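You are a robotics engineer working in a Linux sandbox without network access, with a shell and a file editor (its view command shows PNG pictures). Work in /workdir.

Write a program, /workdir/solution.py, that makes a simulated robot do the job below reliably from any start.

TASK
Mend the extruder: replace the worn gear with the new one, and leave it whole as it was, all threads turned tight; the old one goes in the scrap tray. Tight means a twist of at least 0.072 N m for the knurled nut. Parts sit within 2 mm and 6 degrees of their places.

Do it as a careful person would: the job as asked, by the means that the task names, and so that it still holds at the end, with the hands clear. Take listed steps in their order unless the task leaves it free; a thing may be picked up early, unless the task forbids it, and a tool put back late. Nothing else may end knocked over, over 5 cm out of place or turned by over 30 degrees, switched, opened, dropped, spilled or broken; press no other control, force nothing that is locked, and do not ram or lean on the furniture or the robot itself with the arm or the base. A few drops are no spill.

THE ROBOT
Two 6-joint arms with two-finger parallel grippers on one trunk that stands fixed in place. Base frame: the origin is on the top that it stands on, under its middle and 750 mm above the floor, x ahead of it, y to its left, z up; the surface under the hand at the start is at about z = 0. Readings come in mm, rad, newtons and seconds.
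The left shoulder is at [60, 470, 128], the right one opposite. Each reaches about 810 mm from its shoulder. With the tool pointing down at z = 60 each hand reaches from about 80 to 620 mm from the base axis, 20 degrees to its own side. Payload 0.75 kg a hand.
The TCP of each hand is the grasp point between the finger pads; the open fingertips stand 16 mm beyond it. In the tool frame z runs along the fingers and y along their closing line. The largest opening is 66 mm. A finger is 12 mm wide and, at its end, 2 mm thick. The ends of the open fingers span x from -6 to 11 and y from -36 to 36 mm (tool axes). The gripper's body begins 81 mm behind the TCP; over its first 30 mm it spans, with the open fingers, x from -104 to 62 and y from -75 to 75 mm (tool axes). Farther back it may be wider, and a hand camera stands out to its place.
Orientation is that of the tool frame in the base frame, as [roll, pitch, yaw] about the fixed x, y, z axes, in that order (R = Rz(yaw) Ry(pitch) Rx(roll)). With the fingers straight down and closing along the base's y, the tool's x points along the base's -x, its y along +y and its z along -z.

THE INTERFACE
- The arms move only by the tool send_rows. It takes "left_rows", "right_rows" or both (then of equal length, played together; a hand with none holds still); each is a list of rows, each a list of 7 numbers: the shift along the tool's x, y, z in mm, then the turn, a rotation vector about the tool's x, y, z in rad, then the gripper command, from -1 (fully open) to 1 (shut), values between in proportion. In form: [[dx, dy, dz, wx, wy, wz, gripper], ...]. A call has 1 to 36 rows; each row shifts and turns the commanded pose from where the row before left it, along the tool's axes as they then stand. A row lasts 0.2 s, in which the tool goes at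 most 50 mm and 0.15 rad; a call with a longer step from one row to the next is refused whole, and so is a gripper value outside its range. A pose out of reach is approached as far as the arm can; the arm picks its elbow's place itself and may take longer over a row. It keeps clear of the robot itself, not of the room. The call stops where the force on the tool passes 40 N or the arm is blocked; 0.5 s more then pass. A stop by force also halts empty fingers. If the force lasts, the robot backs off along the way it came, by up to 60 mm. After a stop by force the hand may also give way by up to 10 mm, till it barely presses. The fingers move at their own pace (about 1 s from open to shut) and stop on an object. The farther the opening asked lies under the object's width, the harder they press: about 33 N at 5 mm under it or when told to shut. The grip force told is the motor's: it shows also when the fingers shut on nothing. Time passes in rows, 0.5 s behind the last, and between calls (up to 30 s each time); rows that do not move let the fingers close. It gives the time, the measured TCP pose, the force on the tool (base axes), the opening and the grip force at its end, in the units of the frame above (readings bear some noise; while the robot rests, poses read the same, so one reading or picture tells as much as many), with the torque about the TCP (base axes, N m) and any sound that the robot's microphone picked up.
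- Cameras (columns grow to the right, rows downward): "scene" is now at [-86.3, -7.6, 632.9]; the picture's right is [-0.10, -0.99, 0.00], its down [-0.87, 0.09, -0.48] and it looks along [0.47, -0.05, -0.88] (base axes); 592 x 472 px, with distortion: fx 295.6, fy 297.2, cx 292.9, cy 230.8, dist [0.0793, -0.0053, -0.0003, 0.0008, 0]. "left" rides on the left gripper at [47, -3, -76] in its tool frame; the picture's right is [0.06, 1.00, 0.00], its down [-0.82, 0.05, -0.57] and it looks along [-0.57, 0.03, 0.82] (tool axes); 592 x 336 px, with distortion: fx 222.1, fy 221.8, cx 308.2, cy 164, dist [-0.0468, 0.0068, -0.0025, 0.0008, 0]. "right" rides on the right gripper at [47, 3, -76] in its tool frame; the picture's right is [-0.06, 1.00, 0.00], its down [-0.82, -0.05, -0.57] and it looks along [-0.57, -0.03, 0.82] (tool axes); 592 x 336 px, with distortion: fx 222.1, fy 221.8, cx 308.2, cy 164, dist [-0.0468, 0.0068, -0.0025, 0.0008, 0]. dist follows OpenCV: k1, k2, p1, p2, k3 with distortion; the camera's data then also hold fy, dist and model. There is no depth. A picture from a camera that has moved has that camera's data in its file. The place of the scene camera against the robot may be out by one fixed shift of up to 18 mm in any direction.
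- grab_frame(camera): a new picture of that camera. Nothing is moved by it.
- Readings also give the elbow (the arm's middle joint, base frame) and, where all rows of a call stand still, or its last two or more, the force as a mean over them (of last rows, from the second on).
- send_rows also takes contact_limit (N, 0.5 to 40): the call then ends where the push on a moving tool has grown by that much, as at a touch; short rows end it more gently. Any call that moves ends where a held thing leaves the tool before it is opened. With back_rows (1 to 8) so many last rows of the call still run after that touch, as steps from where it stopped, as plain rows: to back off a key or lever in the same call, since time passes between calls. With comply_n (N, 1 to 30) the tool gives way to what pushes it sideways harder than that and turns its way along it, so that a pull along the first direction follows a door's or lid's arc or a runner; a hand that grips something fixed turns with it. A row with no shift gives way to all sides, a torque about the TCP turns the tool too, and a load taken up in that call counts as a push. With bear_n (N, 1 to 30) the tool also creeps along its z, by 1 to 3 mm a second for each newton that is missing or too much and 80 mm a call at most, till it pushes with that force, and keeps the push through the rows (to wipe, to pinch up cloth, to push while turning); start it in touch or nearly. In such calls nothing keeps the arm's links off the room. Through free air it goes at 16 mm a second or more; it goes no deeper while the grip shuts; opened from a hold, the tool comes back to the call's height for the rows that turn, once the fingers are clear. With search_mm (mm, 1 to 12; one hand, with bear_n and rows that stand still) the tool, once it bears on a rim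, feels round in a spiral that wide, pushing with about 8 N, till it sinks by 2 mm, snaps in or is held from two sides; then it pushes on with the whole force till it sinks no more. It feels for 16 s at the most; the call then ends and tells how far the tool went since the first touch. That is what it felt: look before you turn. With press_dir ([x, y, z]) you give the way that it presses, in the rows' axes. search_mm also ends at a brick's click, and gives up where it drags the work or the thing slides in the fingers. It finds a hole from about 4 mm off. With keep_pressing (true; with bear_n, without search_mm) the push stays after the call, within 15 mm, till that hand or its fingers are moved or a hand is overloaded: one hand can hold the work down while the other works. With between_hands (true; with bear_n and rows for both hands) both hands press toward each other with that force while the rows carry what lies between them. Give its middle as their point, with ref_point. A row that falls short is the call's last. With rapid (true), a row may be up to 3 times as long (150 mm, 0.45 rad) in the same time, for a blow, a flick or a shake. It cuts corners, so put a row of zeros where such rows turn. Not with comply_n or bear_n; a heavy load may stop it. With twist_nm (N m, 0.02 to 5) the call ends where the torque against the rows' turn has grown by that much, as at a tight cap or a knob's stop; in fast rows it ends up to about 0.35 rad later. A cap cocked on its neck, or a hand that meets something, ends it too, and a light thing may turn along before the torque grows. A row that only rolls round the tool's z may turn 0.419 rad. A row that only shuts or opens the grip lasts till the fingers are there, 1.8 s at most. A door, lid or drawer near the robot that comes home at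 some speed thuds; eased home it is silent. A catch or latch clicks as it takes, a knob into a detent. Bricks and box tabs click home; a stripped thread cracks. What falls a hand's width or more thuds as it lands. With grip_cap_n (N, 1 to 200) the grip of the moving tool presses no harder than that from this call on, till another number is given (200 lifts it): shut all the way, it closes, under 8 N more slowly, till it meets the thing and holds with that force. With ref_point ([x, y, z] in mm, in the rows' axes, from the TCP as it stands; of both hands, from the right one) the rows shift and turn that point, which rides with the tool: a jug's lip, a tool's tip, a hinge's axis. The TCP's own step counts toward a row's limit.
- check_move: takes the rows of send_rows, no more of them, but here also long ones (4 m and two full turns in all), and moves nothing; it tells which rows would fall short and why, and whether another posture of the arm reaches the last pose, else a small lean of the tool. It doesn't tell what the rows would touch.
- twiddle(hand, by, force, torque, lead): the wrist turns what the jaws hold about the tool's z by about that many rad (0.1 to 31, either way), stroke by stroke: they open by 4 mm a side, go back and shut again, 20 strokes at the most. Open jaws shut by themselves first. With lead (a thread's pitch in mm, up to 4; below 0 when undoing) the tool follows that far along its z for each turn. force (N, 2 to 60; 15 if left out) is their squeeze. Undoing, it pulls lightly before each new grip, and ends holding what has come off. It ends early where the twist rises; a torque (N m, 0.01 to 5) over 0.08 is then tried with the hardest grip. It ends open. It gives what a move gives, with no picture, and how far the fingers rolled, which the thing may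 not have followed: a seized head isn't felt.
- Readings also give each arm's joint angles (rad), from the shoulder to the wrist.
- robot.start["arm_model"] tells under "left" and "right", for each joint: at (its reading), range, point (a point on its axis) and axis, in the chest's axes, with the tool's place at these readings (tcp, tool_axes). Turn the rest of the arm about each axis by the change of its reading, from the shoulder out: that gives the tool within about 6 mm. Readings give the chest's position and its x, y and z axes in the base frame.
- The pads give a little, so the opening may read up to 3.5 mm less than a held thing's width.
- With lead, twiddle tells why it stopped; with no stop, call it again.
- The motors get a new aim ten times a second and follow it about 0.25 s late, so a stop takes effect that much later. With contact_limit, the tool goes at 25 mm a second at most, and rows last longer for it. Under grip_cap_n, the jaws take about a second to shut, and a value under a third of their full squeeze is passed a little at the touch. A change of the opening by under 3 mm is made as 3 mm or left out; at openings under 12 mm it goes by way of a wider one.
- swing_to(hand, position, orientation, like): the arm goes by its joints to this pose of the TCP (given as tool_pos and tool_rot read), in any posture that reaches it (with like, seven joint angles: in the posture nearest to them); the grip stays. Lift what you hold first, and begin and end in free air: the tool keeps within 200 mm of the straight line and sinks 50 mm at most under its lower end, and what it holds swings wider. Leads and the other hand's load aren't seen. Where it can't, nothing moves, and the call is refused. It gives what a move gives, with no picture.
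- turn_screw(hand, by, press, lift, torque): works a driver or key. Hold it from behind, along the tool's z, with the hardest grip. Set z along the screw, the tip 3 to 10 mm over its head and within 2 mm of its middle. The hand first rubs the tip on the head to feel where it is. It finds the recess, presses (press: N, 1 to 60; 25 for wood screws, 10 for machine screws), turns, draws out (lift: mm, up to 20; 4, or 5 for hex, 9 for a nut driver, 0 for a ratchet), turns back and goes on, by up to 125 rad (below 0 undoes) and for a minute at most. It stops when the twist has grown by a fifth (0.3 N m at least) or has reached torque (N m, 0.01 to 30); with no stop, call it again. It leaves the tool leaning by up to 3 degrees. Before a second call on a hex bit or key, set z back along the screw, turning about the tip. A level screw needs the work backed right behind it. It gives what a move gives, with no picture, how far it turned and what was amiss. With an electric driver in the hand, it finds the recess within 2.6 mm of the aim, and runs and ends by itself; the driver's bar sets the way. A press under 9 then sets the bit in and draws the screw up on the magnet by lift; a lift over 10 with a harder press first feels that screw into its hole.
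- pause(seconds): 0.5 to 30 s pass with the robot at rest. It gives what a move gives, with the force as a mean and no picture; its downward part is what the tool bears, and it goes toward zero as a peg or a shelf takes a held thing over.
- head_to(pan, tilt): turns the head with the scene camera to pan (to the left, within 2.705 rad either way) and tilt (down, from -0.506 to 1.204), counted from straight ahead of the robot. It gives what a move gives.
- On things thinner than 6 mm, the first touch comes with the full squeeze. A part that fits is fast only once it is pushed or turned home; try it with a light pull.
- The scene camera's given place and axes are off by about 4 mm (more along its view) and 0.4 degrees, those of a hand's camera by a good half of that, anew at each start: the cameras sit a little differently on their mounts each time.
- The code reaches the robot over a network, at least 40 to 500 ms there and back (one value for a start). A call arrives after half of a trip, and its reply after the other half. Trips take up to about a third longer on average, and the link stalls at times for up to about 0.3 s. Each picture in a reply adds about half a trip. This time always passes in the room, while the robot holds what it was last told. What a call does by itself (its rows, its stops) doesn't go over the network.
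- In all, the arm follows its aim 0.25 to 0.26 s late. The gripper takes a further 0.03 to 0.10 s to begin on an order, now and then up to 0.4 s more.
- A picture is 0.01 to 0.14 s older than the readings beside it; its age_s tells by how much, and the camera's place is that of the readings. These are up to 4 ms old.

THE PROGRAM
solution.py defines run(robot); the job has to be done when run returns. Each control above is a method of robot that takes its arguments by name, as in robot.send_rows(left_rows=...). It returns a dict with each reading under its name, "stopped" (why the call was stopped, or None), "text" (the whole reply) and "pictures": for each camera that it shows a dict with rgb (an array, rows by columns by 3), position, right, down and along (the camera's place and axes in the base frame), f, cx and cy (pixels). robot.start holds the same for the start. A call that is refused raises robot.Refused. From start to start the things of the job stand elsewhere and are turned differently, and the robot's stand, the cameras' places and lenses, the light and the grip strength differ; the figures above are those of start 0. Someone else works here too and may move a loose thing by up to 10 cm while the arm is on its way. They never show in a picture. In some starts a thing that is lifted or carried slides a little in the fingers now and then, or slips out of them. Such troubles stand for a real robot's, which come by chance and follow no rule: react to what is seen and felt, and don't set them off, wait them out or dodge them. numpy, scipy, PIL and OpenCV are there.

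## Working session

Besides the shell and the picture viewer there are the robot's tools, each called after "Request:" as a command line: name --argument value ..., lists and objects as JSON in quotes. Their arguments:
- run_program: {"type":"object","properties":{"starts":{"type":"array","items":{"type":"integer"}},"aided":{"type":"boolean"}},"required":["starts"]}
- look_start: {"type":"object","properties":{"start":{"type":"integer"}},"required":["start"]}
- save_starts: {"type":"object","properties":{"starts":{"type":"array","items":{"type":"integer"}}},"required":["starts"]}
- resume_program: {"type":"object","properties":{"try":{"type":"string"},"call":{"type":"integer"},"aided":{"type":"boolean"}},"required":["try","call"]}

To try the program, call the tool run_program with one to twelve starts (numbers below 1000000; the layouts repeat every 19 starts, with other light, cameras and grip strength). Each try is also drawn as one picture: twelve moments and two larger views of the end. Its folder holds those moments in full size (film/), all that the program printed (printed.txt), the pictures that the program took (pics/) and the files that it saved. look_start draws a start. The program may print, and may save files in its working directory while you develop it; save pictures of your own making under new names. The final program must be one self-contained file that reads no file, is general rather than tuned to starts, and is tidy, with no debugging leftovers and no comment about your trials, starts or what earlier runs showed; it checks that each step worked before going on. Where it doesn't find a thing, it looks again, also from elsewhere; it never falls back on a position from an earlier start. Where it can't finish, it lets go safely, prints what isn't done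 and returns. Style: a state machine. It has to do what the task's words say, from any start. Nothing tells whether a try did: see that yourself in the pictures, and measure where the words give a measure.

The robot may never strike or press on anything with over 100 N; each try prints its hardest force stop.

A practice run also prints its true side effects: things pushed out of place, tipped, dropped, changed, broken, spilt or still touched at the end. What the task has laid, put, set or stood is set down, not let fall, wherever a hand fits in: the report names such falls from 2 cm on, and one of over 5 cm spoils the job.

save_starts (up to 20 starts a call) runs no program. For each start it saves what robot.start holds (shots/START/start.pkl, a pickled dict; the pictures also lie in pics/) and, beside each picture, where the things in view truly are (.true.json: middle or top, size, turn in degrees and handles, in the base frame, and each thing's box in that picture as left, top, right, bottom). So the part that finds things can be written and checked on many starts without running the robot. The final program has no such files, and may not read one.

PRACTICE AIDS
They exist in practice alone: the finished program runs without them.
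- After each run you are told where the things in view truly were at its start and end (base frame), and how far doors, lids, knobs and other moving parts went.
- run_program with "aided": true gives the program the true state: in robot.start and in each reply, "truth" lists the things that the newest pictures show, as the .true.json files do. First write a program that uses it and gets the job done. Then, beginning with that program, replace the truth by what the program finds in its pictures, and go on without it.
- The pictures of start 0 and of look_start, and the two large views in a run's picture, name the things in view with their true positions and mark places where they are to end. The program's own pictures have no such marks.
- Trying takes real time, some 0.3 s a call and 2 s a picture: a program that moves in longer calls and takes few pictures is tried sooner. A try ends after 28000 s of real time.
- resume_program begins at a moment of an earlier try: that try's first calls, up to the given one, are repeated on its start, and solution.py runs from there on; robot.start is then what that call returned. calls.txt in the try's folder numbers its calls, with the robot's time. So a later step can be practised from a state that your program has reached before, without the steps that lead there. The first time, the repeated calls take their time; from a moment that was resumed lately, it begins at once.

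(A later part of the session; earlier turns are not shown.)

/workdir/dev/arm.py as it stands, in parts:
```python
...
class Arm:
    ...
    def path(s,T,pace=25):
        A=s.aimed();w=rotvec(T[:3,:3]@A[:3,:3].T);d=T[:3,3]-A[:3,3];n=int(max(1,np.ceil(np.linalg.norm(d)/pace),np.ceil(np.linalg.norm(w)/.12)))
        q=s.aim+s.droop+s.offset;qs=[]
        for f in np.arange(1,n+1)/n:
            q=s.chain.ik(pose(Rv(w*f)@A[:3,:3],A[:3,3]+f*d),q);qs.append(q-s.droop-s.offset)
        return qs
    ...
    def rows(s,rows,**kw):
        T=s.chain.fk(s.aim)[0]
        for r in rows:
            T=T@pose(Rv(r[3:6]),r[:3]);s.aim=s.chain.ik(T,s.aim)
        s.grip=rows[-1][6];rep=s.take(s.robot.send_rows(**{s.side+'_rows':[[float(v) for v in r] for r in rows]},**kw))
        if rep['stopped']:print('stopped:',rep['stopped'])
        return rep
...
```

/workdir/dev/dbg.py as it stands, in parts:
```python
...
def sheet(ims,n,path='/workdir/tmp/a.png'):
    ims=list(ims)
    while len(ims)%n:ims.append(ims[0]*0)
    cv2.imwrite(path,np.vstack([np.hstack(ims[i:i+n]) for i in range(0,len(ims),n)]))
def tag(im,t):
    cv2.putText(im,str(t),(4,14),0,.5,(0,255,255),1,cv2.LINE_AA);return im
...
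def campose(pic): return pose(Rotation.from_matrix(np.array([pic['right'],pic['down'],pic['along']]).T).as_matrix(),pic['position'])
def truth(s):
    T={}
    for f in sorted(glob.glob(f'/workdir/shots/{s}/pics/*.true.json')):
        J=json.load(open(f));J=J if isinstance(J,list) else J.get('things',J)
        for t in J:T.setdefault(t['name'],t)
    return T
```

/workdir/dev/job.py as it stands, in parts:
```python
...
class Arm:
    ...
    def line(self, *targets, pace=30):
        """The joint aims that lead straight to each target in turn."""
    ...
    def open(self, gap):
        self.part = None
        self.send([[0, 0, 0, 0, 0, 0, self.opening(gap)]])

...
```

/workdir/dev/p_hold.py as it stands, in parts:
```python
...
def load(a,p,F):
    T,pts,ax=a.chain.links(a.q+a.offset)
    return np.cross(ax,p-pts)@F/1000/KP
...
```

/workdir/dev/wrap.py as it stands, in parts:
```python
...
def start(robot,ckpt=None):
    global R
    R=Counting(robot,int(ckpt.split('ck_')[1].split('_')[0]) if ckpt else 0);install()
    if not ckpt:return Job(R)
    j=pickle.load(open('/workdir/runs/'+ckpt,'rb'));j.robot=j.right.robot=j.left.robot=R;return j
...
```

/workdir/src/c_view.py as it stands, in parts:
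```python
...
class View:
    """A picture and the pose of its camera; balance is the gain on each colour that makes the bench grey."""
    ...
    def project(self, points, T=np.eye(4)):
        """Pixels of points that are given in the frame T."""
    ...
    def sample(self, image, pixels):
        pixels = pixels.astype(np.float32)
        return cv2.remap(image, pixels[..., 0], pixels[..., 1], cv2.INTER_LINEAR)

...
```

View /workdir/start0/pics/000_scene.png

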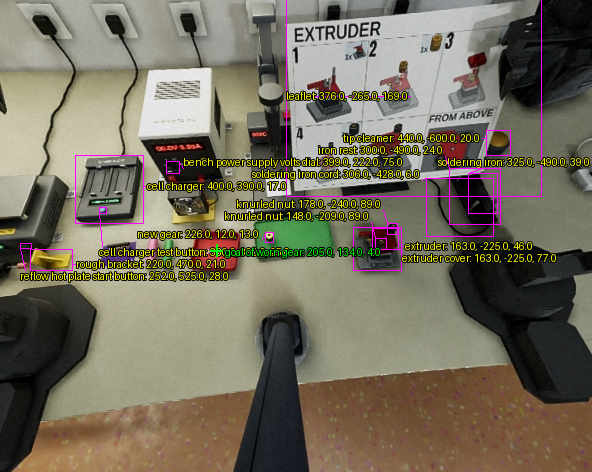

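```bash
cd /workdir; cat dev/p_hold.py; cat dev/dbg.py; cat tmp/l.py; ls runs; cat solution.py
```

```text
import wrap as W
from wrap import *
KP=np.array([43,265,227,10.4,37.1,10.4])
def lean(p,h,phi,tip=np.array([7,0,16])):
    T=hand([0,0,0],h)@pose(turn([0,-phi,0]));T[:3,3]=p-T[:3,:3]@tip;return T
def load(a,p,F):
    T,pts,ax=a.chain.links(a.q+a.offset)
    return np.cross(ax,p-pts)@F/1000/KP
def rep(j,a,t):
    say(t,'tip',app(a.tool(),[7,0,16]),'F',a.force,'q',np.degrees(a.q),'dq',1000*(a.aim-a.q),'gap',a.gap)
def left_in(j,phi=np.radians(70),psi=0.0):
    a=j.left;r=j.right
    c=j.frame[:3,3];h=a.bearing(c)+psi;d=np.array([np.cos(h),np.sin(h),0])
    a.open(0)
    a.travel(hand([150,60,170],h))
    a.go(lean(c-70*d+[0,0,130],h,np.radians(30)));rep(j,a,'look')
    v=a.look();T,sh=v.find(j.extruder_shape(),[j.frame],30,FREE);say('left sees',T[:3,3],deg(T),sh,'right',j.frame[:3,3])
    c=app(T,[0,0,53.3])
    a.go(lean(c-40*d+[0,0,40],h,phi));rep(j,a,'near')
    v=a.look();T2,sh=v.find(j.extruder_shape(),[T],12,FREE);say('left sees',app(T2,[0,0,53.3]),deg(T2),sh,'before',c)
    a.settle(lean(c-15*d+[0,0,14],h,phi),1.5);rep(j,a,'over')
    v=a.look();T2,sh=v.find(j.extruder_shape(),[T],12,FREE);say('left sees',app(T2,[0,0,53.3]),deg(T2),sh,'before',c)
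    a.c=c;a.d=d;a.h=h
    j.scene().fit(body_shape(),j.frame,LEVEL)
    dump(j,f'ck_{W.R.n}_over.pkl')
def press(j,a,N0,N1,rows=6):
    d=load(a,a.tip,np.array([0,0,-1.0]))
    a.play([a.rest+d*n for n in np.linspace(N0,N1,rows+1)[1:]]+[a.rest+d*N1]*2);rep(j,a,('press',N1))
def pull(j):
    a=j.left;r=j.right;part=j.worn
    for k in range(5):
        lag=a.creep(-4,2)
        if lag>5:break
    a.tip=app(a.tool(),[7,0,16]);a.rest=a.q-a.droop;rep(j,a,'touch')
    press(j,a,3,10);a.look().fit(body_shape(),j.frame,LEVEL)
    yaw=np.radians(45)
    r.open(part.width+12)
    r.travel(j.at_seat(part,yaw,45));v=r.look()
    T,sh=v.find(j.extruder_shape(),[j.frame],12,LEVEL);j.set_frame(T)
    target=j.at_seat(part,yaw,-1)@shift(x=-1.5)
    r.settle(shift(z=27)@target,1.5);r.settle(target,0.8,5)
    j.take(r,part,j.frame@shift(*part.seat));r.shut(18,200)
    a.read(W.R.last);rep(j,a,'gripped')
    dump(j,f'ck_{W.R.n}_gripped.pkl')
    press(j,a,10,20);press(j,a,20,30)
    z0=r.tool()[2,3]
    for k in range(14):
        r.creep(3,1.5,2);a.read(W.R.last);j.robot.grab_frame(camera='right')
        say('   left',app(a.tool(),[7,0,16]),a.force,'gap',r.gap,tr('extruder','worn gear'))
        if r.tool()[2,3]>z0+8:break
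    j.scene().fit(body_shape(),j.frame,LEVEL)
def slowpull(j):
    a=j.left;r=j.right
    press(j,a,10,20)
    def step(dz):
        r.go(shift(z=dz)@r.aimed(),pace=.5);j.robot.grab_frame(camera='right')
        say('aim',round(r.aimed()[2,3],1),'z',round(r.tool()[2,3],2),'F',r.force,tr('worn gear'))
    z0=r.tool()[2,3]
    for rep_ in range(2):
        for k in range(20):
            step(1)
            if r.tool()[2,3]>z0+7:break
        for k in range(20):
            step(-1.5)
            if r.force[2]>25:break
        step(r.tool()[2,3]-r.aimed()[2,3])
def stats(j):
    a=j.left;r=j.right;part=j.worn
    j.stand_back(r)
    j.scrap = j.survey(a, SCRAP_SHAPE, j.find_in_scene(SCRAP_SHAPE, 15, 5000, 14000), 20)
    c=j.frame[:3,3];h=yaw_of(j.frame)+np.radians(190-180);d=np.array([np.cos(h),np.sin(h),0]);phi=np.radians(70)
    a.open(0)
    a.travel(hand([150,60,170],h))
    a.go(lean(c-70*d+[0,0,130],h,np.radians(30)))
    v=a.look();T,sh=v.find(j.extruder_shape(),[j.frame],30,FREE);c=app(T,[0,0,53.3])
    a.go(lean(c-40*d+[0,0,40],h,phi))
    a.settle(lean(c-13*d+[0,0,10],h,phi),2.5);rep(j,a,'over');a.look().fit(j.extruder_shape(),T,FREE)
    a.creep(-16,3);rep(j,a,'touch')
    a.tip=app(a.tool(),[7,0,16]);a.rest=a.q-a.droop
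    press(j,a,3,20);a.look().fit(j.extruder_shape(),T,FREE)
    yaw=np.radians(45)
    r.open(part.width+12)
    r.travel(j.at_seat(part,yaw,45));v=r.look()
    T,sh=v.find(j.extruder_shape(),[j.frame],12,LEVEL);j.set_frame(T)
    target=j.at_seat(part,yaw,-1)@shift(x=-1.5)
    r.settle(shift(z=27)@target,1.5);r.settle(target,1,5)
    r.shut(18,200);say('RES grip',W.R.last['right_finger_force'])
    dump(j,f'ck_{W.R.n}_gripped.pkl')
    def ramp_(sign,top,step,tag,moved):
        rest=r.q-r.droop;d=load(r,app(r.tool(),[0,0,16]),np.array([0,0,sign]));z0=r.tool()[2,3];out=[]
        for n in np.arange(4,top,step):
            r.play([rest+d*n]);out.append((float(n),round(float(r.force[2]),1),round(float(r.tool()[2,3]-z0),2)))
            if 'microphone' in W.R.last['text'] or 'click' in W.R.last['text']:say('RES text',W.R.last['text'][-200:])
            if abs(r.tool()[2,3]-z0)>moved:break
        j.robot.grab_frame(camera='right');say('RES',tag,out,tr('worn gear','extruder'))
        r.play([r.q-r.droop])
    ramp_(1,30,1,'pull',3)
    r.creep(-5);r.open(28);r.creep(14,3)
    r.open(11)
    r.settle(j.at_seat(part,yaw,12)@shift(x=-3.5),.8,5);r.creep(-6);dump(j,f'ck_{W.R.n}_ontop.pkl')
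    ramp_(-1,38,2,'push',3)
    r.creep(5,2);r.open(30);r.settle(target,1,5);r.shut(18,200)
    ramp_(1,30,1,'pull2',3)
import sys,pickle,json,glob;sys.path.insert(0,'/workdir/dev')
from job import *
np.set_printoptions(precision=2,suppress=True,linewidth=200)
def zoom(pic,x,y,w,h,k,gam=0.7):
    im=cv2.cvtColor(pic['rgb'],cv2.COLOR_RGB2BGR)
    im=cv2.warpAffine(im,np.array([[k,0,-x*k],[0,k,-y*k]],float),(int(w*k),int(h*k)),flags=cv2.INTER_CUBIC)
    return (255*(im/255.)**gam).astype(np.uint8)
def sheet(ims,n,path='/workdir/tmp/a.png'):
    ims=list(ims)
    while len(ims)%n:ims.append(ims[0]*0)
    cv2.imwrite(path,np.vstack([np.hstack(ims[i:i+n]) for i in range(0,len(ims),n)]))
def tag(im,t):
    cv2.putText(im,str(t),(4,14),0,.5,(0,255,255),1,cv2.LINE_AA);return im
def draw(v,solids,T,size=150,k=3,label=''):
    c=v.project([0,0,max(s.z1 for s in solids)*.7],T);o=np.int32(c-size/2);im=zoom(v.picture,*o,size,size,k)
    P,uv,nv,ti,w=v.borders(solids,T)
    if len(P):
        q,s=v.edges_near(uv,nv,ti,2)
        for u,z,ww in zip(uv,q,s):
            cv2.circle(im,tuple(np.int32((u-o)*k*16)),16,(255,255,0) if ww>0 and np.linalg.norm(u-z)<.8 else (255,0,255),-1,cv2.LINE_AA,4)
    return tag(im,label)
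def campose(pic): return pose(Rotation.from_matrix(np.array([pic['right'],pic['down'],pic['along']]).T).as_matrix(),pic['position'])
def truth(s):
    T={}
    for f in sorted(glob.glob(f'/workdir/shots/{s}/pics/*.true.json')):
        J=json.load(open(f));J=J if isinstance(J,list) else J.get('things',J)
        for t in J:T.setdefault(t['name'],t)
    return T
import sys;sys.path.insert(0,'/workdir/dev')
from dbg import *
L=pickle.load(open(sys.argv[1]+'/log.pkl','rb'))
ims=[]
for i in map(int,sys.argv[2:]):
    e=L[i];v=View(e['picture'],e['camera'],e['balance']);v.hidden=e['hidden']
    f=max(e['fits'],key=lambda f:f[4])
    im=zoom(v.picture,0,0,592,336,1.0 if v.size[1]==336 else .712)
    ims.append(np.hstack([im,draw(v,f[0],f[3],168,2,f'{i} {f[4]:.2f}')]))
sheet(ims,1)
002_start1
003_start0
004_start0
005_start0
005_start1
005_start2
005_start5
006_start0
006_start5
007_start0
008_start0
009_start0
010_start0
010_start7
011_start0
011_start7
012_start0
013_start0
014_start0
015_start0
016_start0
017_start0
018_start0
019_start0
020_start0
021_start10
021_start19
021_start29
021_start38
022_start19
023_start10
023_start19
import sys;sys.path.insert(0,'/workdir/dev')
import wrap as W
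from wrap import *
def probe(j):
    a=j.right;out=[]
    for side,p in ((j.right,[163,-225,130]),(j.right,[200,-20,60]),(j.left,[200,100,60])):
        a=side
        a.travel(hand(p,a.bearing(p)+.7));q0=a.aim.copy();S=np.array([1,1,-1,1,1,1])
        seq=[0,30,0,-30,0,30]+list(range(27,-31,-3))+list(range(-27,31,3))
        rec=[]
        for s in seq:
            a.play([q0+S*s/1000]);rec.append(np.r_[s,(a.q-q0)*S*1000,a.force])
        for s in (0,):
            for k in range(3):
                a.play([q0+S*0.02*(-1)**k]+a.calmed(q0));rec.append(np.r_[99,(a.q-q0)*S*1000,a.force])
        out.append(np.array(rec));j.stand_back(a)
    pickle.dump(out,open('fr.pkl','wb'))
def run(robot): W.main(robot,stop='measure',then=probe)
```

View /workdir/tmp/leaf.png

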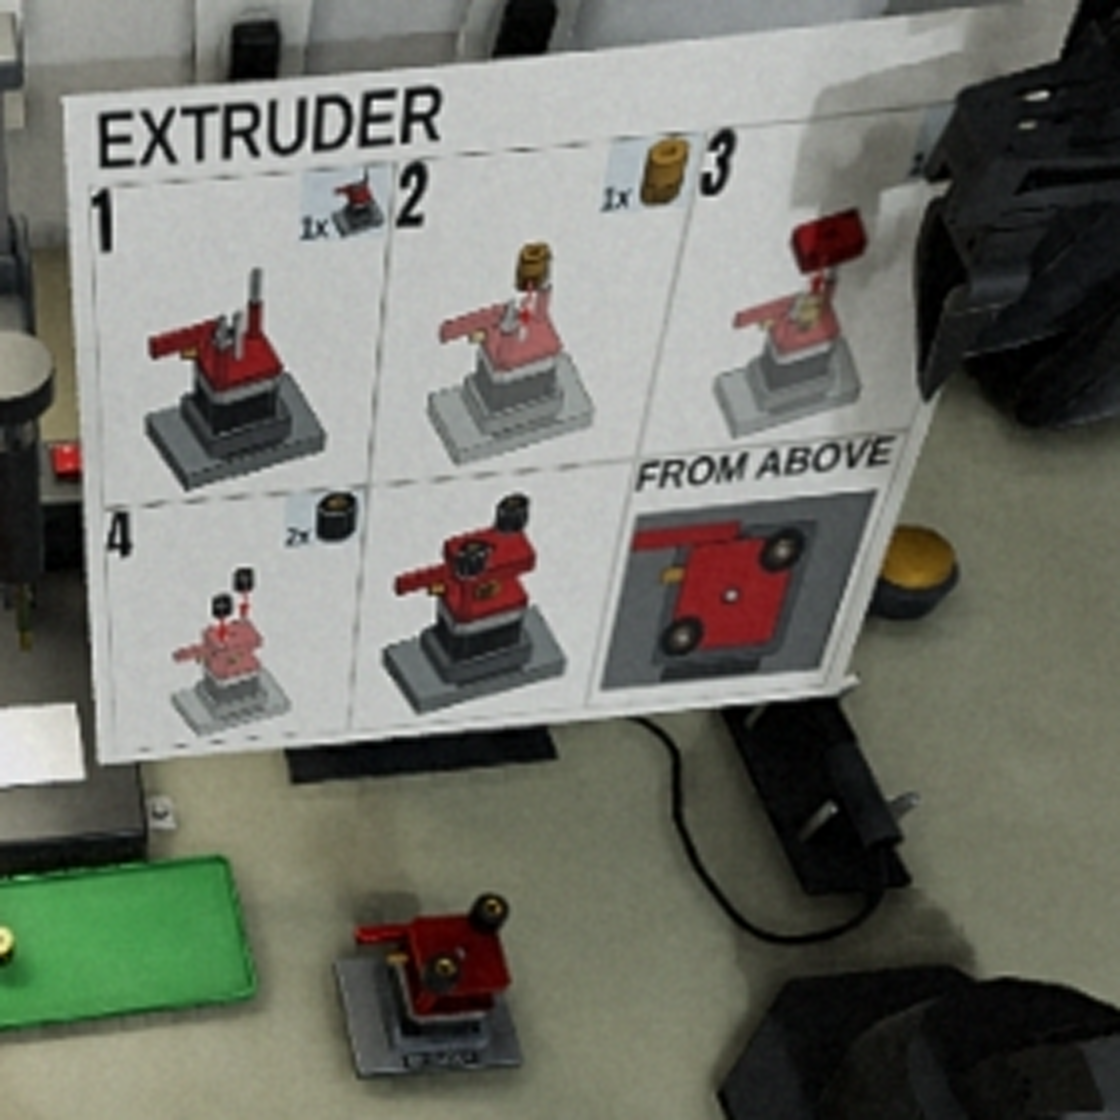

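```bash
cd /workdir; ls runs/020_start0 runs/019_start0 runs/021_start10 runs/023_start10; cat runs/020_start0/say.txt 2>/dev/null | head -100; head -c 5000 runs/020_start0/printed.txt
```

```text
runs/019_start0:
calls.txt
ck_191_end.pkl
ck_207_gripped.pkl
film
film.png
log.pkl
pics
printed.txt
solution.py

runs/020_start0:
calls.txt
ck_207_end.pkl
film
film.png
log.pkl
pics
printed.txt
solution.py

runs/021_start10:
calls.txt
ck_0_locate.pkl
ck_144_crash.pkl
ck_29_take_off_nut.pkl
ck_5_measure.pkl
ck_76_take_off_nut.pkl
film
film.png
log.pkl
pics
printed.txt
solution.py

runs/023_start10:
calls.pkl
calls.txt
ck_0_locate.pkl
ck_5_end.pkl
ck_5_measure.pkl
film
film.png
fr.pkl
log.pkl
pics
printed.txt
say.txt
solution.py
[208 460s] ('press', 20) tip [ 167.34 -204.35   57.37] F [-0.2  1.6 18.7] q [81.67 40.59 83.8   5.83 -9.72 -7.28] dq [  5.35  30.66  32.84 -59.18  29.13  76.7 ] gap 0.0
[210 461s] aim 80.1 z 79.18 F [ 2.1  2.7 -2.2] [('worn gear', [163.0, -225.0, 63.0], -92.0, 0)]
[212 462s] aim 81.1 z 79.15 F [ 2.2  3.1 -5.1] [('worn gear', [163.0, -225.0, 63.0], -92.0, 0)]
[214 464s] aim 82.1 z 79.15 F [ 1.3  2.6 -6. ] [('worn gear', [163.0, -225.0, 63.0], -92.0, 0)]
[216 465s] aim 83.1 z 79.15 F [ 2.5  4.6 -9.4] [('worn gear', [163.0, -225.0, 63.0], -92.0, 0)]
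[218 466s] aim 84.1 z 81.16 F [ 2.6  2.4 -1.2] [('worn gear', [163.0, -225.0, 65.0], -92.0, 0)]
[220 467s] aim 85.1 z 81.53 F [ 2.3  4.1 -4.2] [('worn gear', [163.0, -225.0, 66.0], -92.0, 0)]
[222 469s] aim 86.1 z 82.72 F [ 1.9  2.4 -3.3] [('worn gear', [163.0, -225.0, 67.0], -92.0, 0)]
[224 470s] aim 87.1 z 82.99 F [ 1.   2.  -3.7] [('worn gear', [163.0, -225.0, 67.0], -92.0, 0)]
[226 471s] aim 88.1 z 84.6 F [ 2.2  2.9 -3.6] [('worn gear', [163.0, -225.0, 69.0], -92.0, 0)]
[228 472s] aim 89.1 z 85.5 F [ 1.7  2.6 -5.1] [('worn gear', [163.0, -225.0, 70.0], -92.0, 0)]
[230 474s] aim 90.1 z 86.4 F [ 2.7  2.1 -3.8] [('worn gear', [163.0, -225.0, 71.0], -92.0, 0)]
[232 475s] aim 88.6 z 86.7 F [ 1.1  1.7 -1.7] [('worn gear', [163.0, -225.0, 71.0], -92.0, 0)]
[234 477s] aim 87.1 z 86.91 F [ 1.3 -0.2 -0.6] [('worn gear', [163.0, -225.0, 71.0], -92.0, 0)]
[236 478s] aim 85.6 z 86.51 F [ 1.  -0.1  1.9] [('worn gear', [163.0, -224.0, 71.0], -92.0, 0)]
[238 480s] aim 84.1 z 85.95 F [ 1.  -1.   1.7] [('worn gear', [163.0, -224.0, 70.0], -92.0, 0)]
[240 481s] aim 82.6 z 84.85 F [ 0.9 -0.9  2.4] [('worn gear', [163.0, -224.0, 69.0], -92.0, 0)]
[242 482s] aim 81.1 z 83.77 F [-0.1 -2.6  1.9] [('worn gear', [163.0, -224.0, 68.0], -92.0, 0)]
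[244 484s] aim 79.6 z 83.07 F [-0.3 -0.8  1. ] [('worn gear', [163.0, -224.0, 67.0], -92.0, 0)]
[246 485s] aim 78.1 z 81.75 F [-0.2 -1.3  1.8] [('worn gear', [163.0, -224.0, 66.0], -92.0, 0)]
[248 487s] aim 76.6 z 80.44 F [-0.1 -1.8  5.8] [('worn gear', [163.0, -224.0, 64.0], -92.0, 0)]
[250 488s] aim 75.1 z 80.19 F [-1.1 -2.8 11.2] [('worn gear', [163.0, -224.0, 64.0], -92.0, 0)]
[252 490s] aim 73.6 z 80.1 F [-1.  -2.9 14.9] [('worn gear', [163.0, -224.0, 64.0], -92.0, 0)]
[254 491s] aim 72.1 z 79.51 F [-1.9 -4.2 14.4] [('worn gear', [163.0, -224.0, 64.0], -92.0, 1)]
[256 492s] aim 70.6 z 78.06 F [-2.1 -5.6 15.5] [('worn gear', [163.0, -224.0, 64.0], -92.0, 1)]
[258 494s] aim 69.1 z 77.38 F [-3.5 -4.3 15. ] [('worn gear', [163.0, -224.0, 64.0], -92.0, 1)]
[260 495s] aim 67.6 z 74.9 F [-2.4 -5.2 15.6] [('worn gear', [163.0, -224.0, 64.0], -92.0, 1)]
[262 497s] aim 66.1 z 74.18 F [-1.9 -4.1 15.4] [('worn gear', [163.0, -224.0, 64.0], -92.0, 1)]
[264 498s] aim 64.6 z 73.67 F [-1.3 -4.7 15.8] [('worn gear', [163.0, -224.0, 64.0], -92.0, 1)]
[266 500s] aim 63.1 z 71.45 F [-3.3 -4.2 16.8] [('worn gear', [163.0, -224.0, 64.0], -91.0, 1)]
[268 501s] aim 61.6 z 71.35 F [-4.  -5.4 20.8] [('worn gear', [163.0, -224.0, 64.0], -91.0, 1)]
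[270 502s] aim 60.1 z 71.06 F [-4.4 -5.3 23.5] [('worn gear', [163.0, -224.0, 64.0], -91.0, 1)]
[272 508s] aim 71.1 z 71.65 F [-0.1  3.2 -3.5] [('worn gear', [163.0, -225.0, 65.0], -91.0, 1)]
[274 509s] aim 72.1 z 72.7 F [ 0.3  1.  -2.2] [('worn gear', [163.0, -225.0, 66.0], -91.0, 1)]
[276 510s] aim 73.1 z 73.1 F [ 0.4  2.  -2.9] [('worn gear', [163.0, -225.0, 66.0], -91.0, 1)]
[278 511s] aim 74.1 z 73.89 F [ 0.   2.5 -3.4] [('worn gear', [163.0, -225.0, 67.0], -91.0, 1)]
[280 513s] aim 75.1 z 74.73 F [-0.8  0.1 -2.9] [('worn gear', [163.0, -225.0, 68.0], -91.0, 1)]
[282 514s] aim 76.1 z 75.23 F [ 0.5  2.2 -3.3] [('worn gear', [163.0, -225.0, 68.0], -91.0, 1)]
[284 515s] aim 77.1 z 76.13 F [ 2.1  4.4 -5.4] [('worn gear', [163.0, -225.0, 69.0], -91.0, 1)]
[286 516s] aim 78.1 z 76.33 F [ 2.9  3.9 -4.1] [('worn gear', [163.0, -225.0, 69.0], -91.0, 1)]
[288 518s] aim 79.1 z 76.52 F [ 1.5  3.6 -4.6] [('worn gear', [163.0, -225.0, 70.0], -91.0, 1)]
[290 519s] aim 80.1 z 76.93 F [ 2.4  3.6 -4.8] [('worn gear', [163.0, -225.0, 70.0], -91.0, 1)]
[292 520s] aim 81.1 z 77.31 F [ 1.8  3.1 -3.7] [('worn gear', [163.0, -225.0, 71.0], -91.0, 1)]
[294 521s] aim 82.1 z 78.94 F [ 2.   4.  -4.8] [('worn gear', [163.0, -225.0, 72.0], -91.0, 1)]
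[296 522s] aim 83.1 z 79.24 F [ 0.6  3.7 -5. ] [('worn gear', [163.0, -225.0, 72.0], -91.0, 1)]
[298 524s] aim 84.1 z 80.52 F [ 0.9  2.5 -3.5] [('worn gear', [163.0, -225.0, 74.0], -91.0, 1)]
[300 525s] aim 85.1 z 81.62 F [ 0.9  4.4 -3.7] [('worn gear', [163.0, -225.0, 75.0], -91.0, 1)]
[302 526s] aim 86.1 z 82.32 F [ 1.3  2.7 -2.7] [('worn gear', [163.0, -225.0, 75.0], -91.0, 1)]
[304 528s] aim 87.1 z 83.62 F [ 1.1  1.8 -3.2] [('worn gear', [163.0, -225.0, 77.0], -91.0, 1)]
[306 529s] aim 88.1 z 85.12 F [ 1.   1.7 -3.8] [('worn gear', [163.0, -225.0, 78.0], -91.0, 1)]
[308 530s] aim 89.1 z 86.45 F [-0.3  1.7 -2.3] [('worn gear', [163.0, -225.0, 79.0], -91.0, 1)]
[310 531s] aim 87.6 z 86.52 F [ 1.1  1.
```

```bash
cd /workdir; cat > tmp/fr2.py <<'E'
import pickle,numpy as np,cv2
W=300;H=300;rows=[]
for run in ('023_start10','023_start19'):
    D=pickle.load(open(f'runs/{run}/fr.pkl','rb'))
    for rec in D[:2]:
        ims=[]
        for j in range(6):
            im=np.full((H,W,3),255,np.uint8)
            r=rec[rec[:,0]!=99];x=r[:,0];y=r[:,1+j];y=y-y[5:].mean()
            P=np.int32(np.c_[W/2+x*4.5,H/2-(y-x)*8])
            for g in range(-15,16,5):cv2.line(im,(0,H//2+g*8),(W,H//2+g*8),(220,220,220) if g else (150,150,150))
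            cv2.polylines(im,[P[5:]],False,(255,0,0),1,cv2.LINE_AA)
            for p in P[5:]:cv2.circle(im,tuple(p),2,(255,0,0),-1)
            for p in P[1:6]:cv2.circle(im,tuple(p),4,(0,0,255),-1)
            cv2.putText(im,f'J{j+1} {run[-7:]}',(4,14),0,.5,(0,0,0));ims.append(im)
        rows.append(np.hstack(ims))
cv2.imwrite('tmp/a.png',cv2.resize(np.vstack(rows),None,fx=.8,fy=.8,interpolation=cv2.INTER_AREA))
E
python tmp/fr2.py
```

```text
(no output)
```

View /workdir/tmp/a.png

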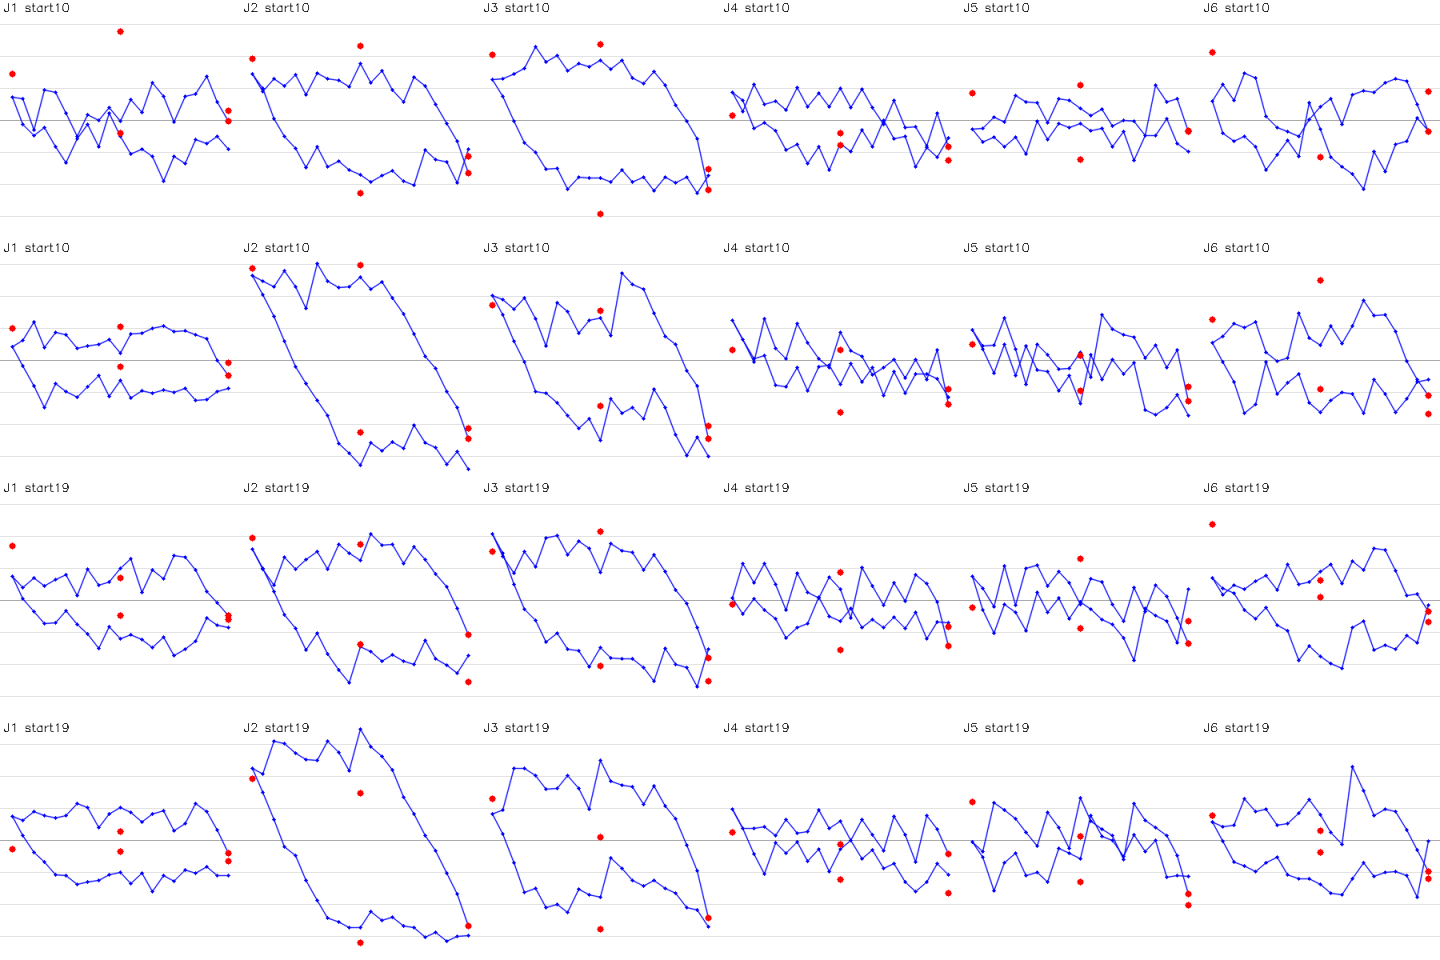

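```bash
cd /workdir
cat > tmp/n.py <<'E'
import sys;sys.path.insert(0,'/workdir/dev')
from dbg import *
import os
print(sorted(map(int,os.listdir('shots'))))
print({k:v for k,v in truth(0)['extruder'].items()})
print(list(truth(0)))
ims=[]
for s in range(19):
    S=pickle.load(open(f'shots/{s}/start.pkl','rb'));p=S['pictures']['scene'];v=View(p,campose(p));T=truth(s);c=np.array(T['extruder']['centre'])
    x,y=np.mgrid[130:-130:-1,130:-130:-1];G=np.stack([x+c[0],y+c[1],0*x],-1).astype(float)
    im=cv2.cvtColor(v.sample(p['rgb'],v.project(G)),cv2.COLOR_RGB2BGR)
    cv2.circle(im,(130,130),57,(0,255,255),1);ims.append(tag(im,s))
sheet(ims,5)
E
python tmp/n.py
```

```text
[0, 1, 2, 3, 4, 5, 6, 7, 8, 9, 10, 11, 12, 13, 14, 15, 16, 17, 18]
{'name': 'extruder', 'centre': [163.0, -225.0, 46.0], 'size': [90.0, 70.0, 91.0], 'yaw': -91.0, 'tilt': 0, 'foot_top_z': [0.0, 91.0]}
['extruder', 'extruder cover', 'new gear', 'knurled nut', 'scrap', 'leaflet', 'soldering iron', 'cell charger test button', 'cell charger', 'iron rest', 'soldering iron cord', 'reflow hot plate start button', 'rough bracket', 'tip cleaner', 'bench power supply volts dial']
```

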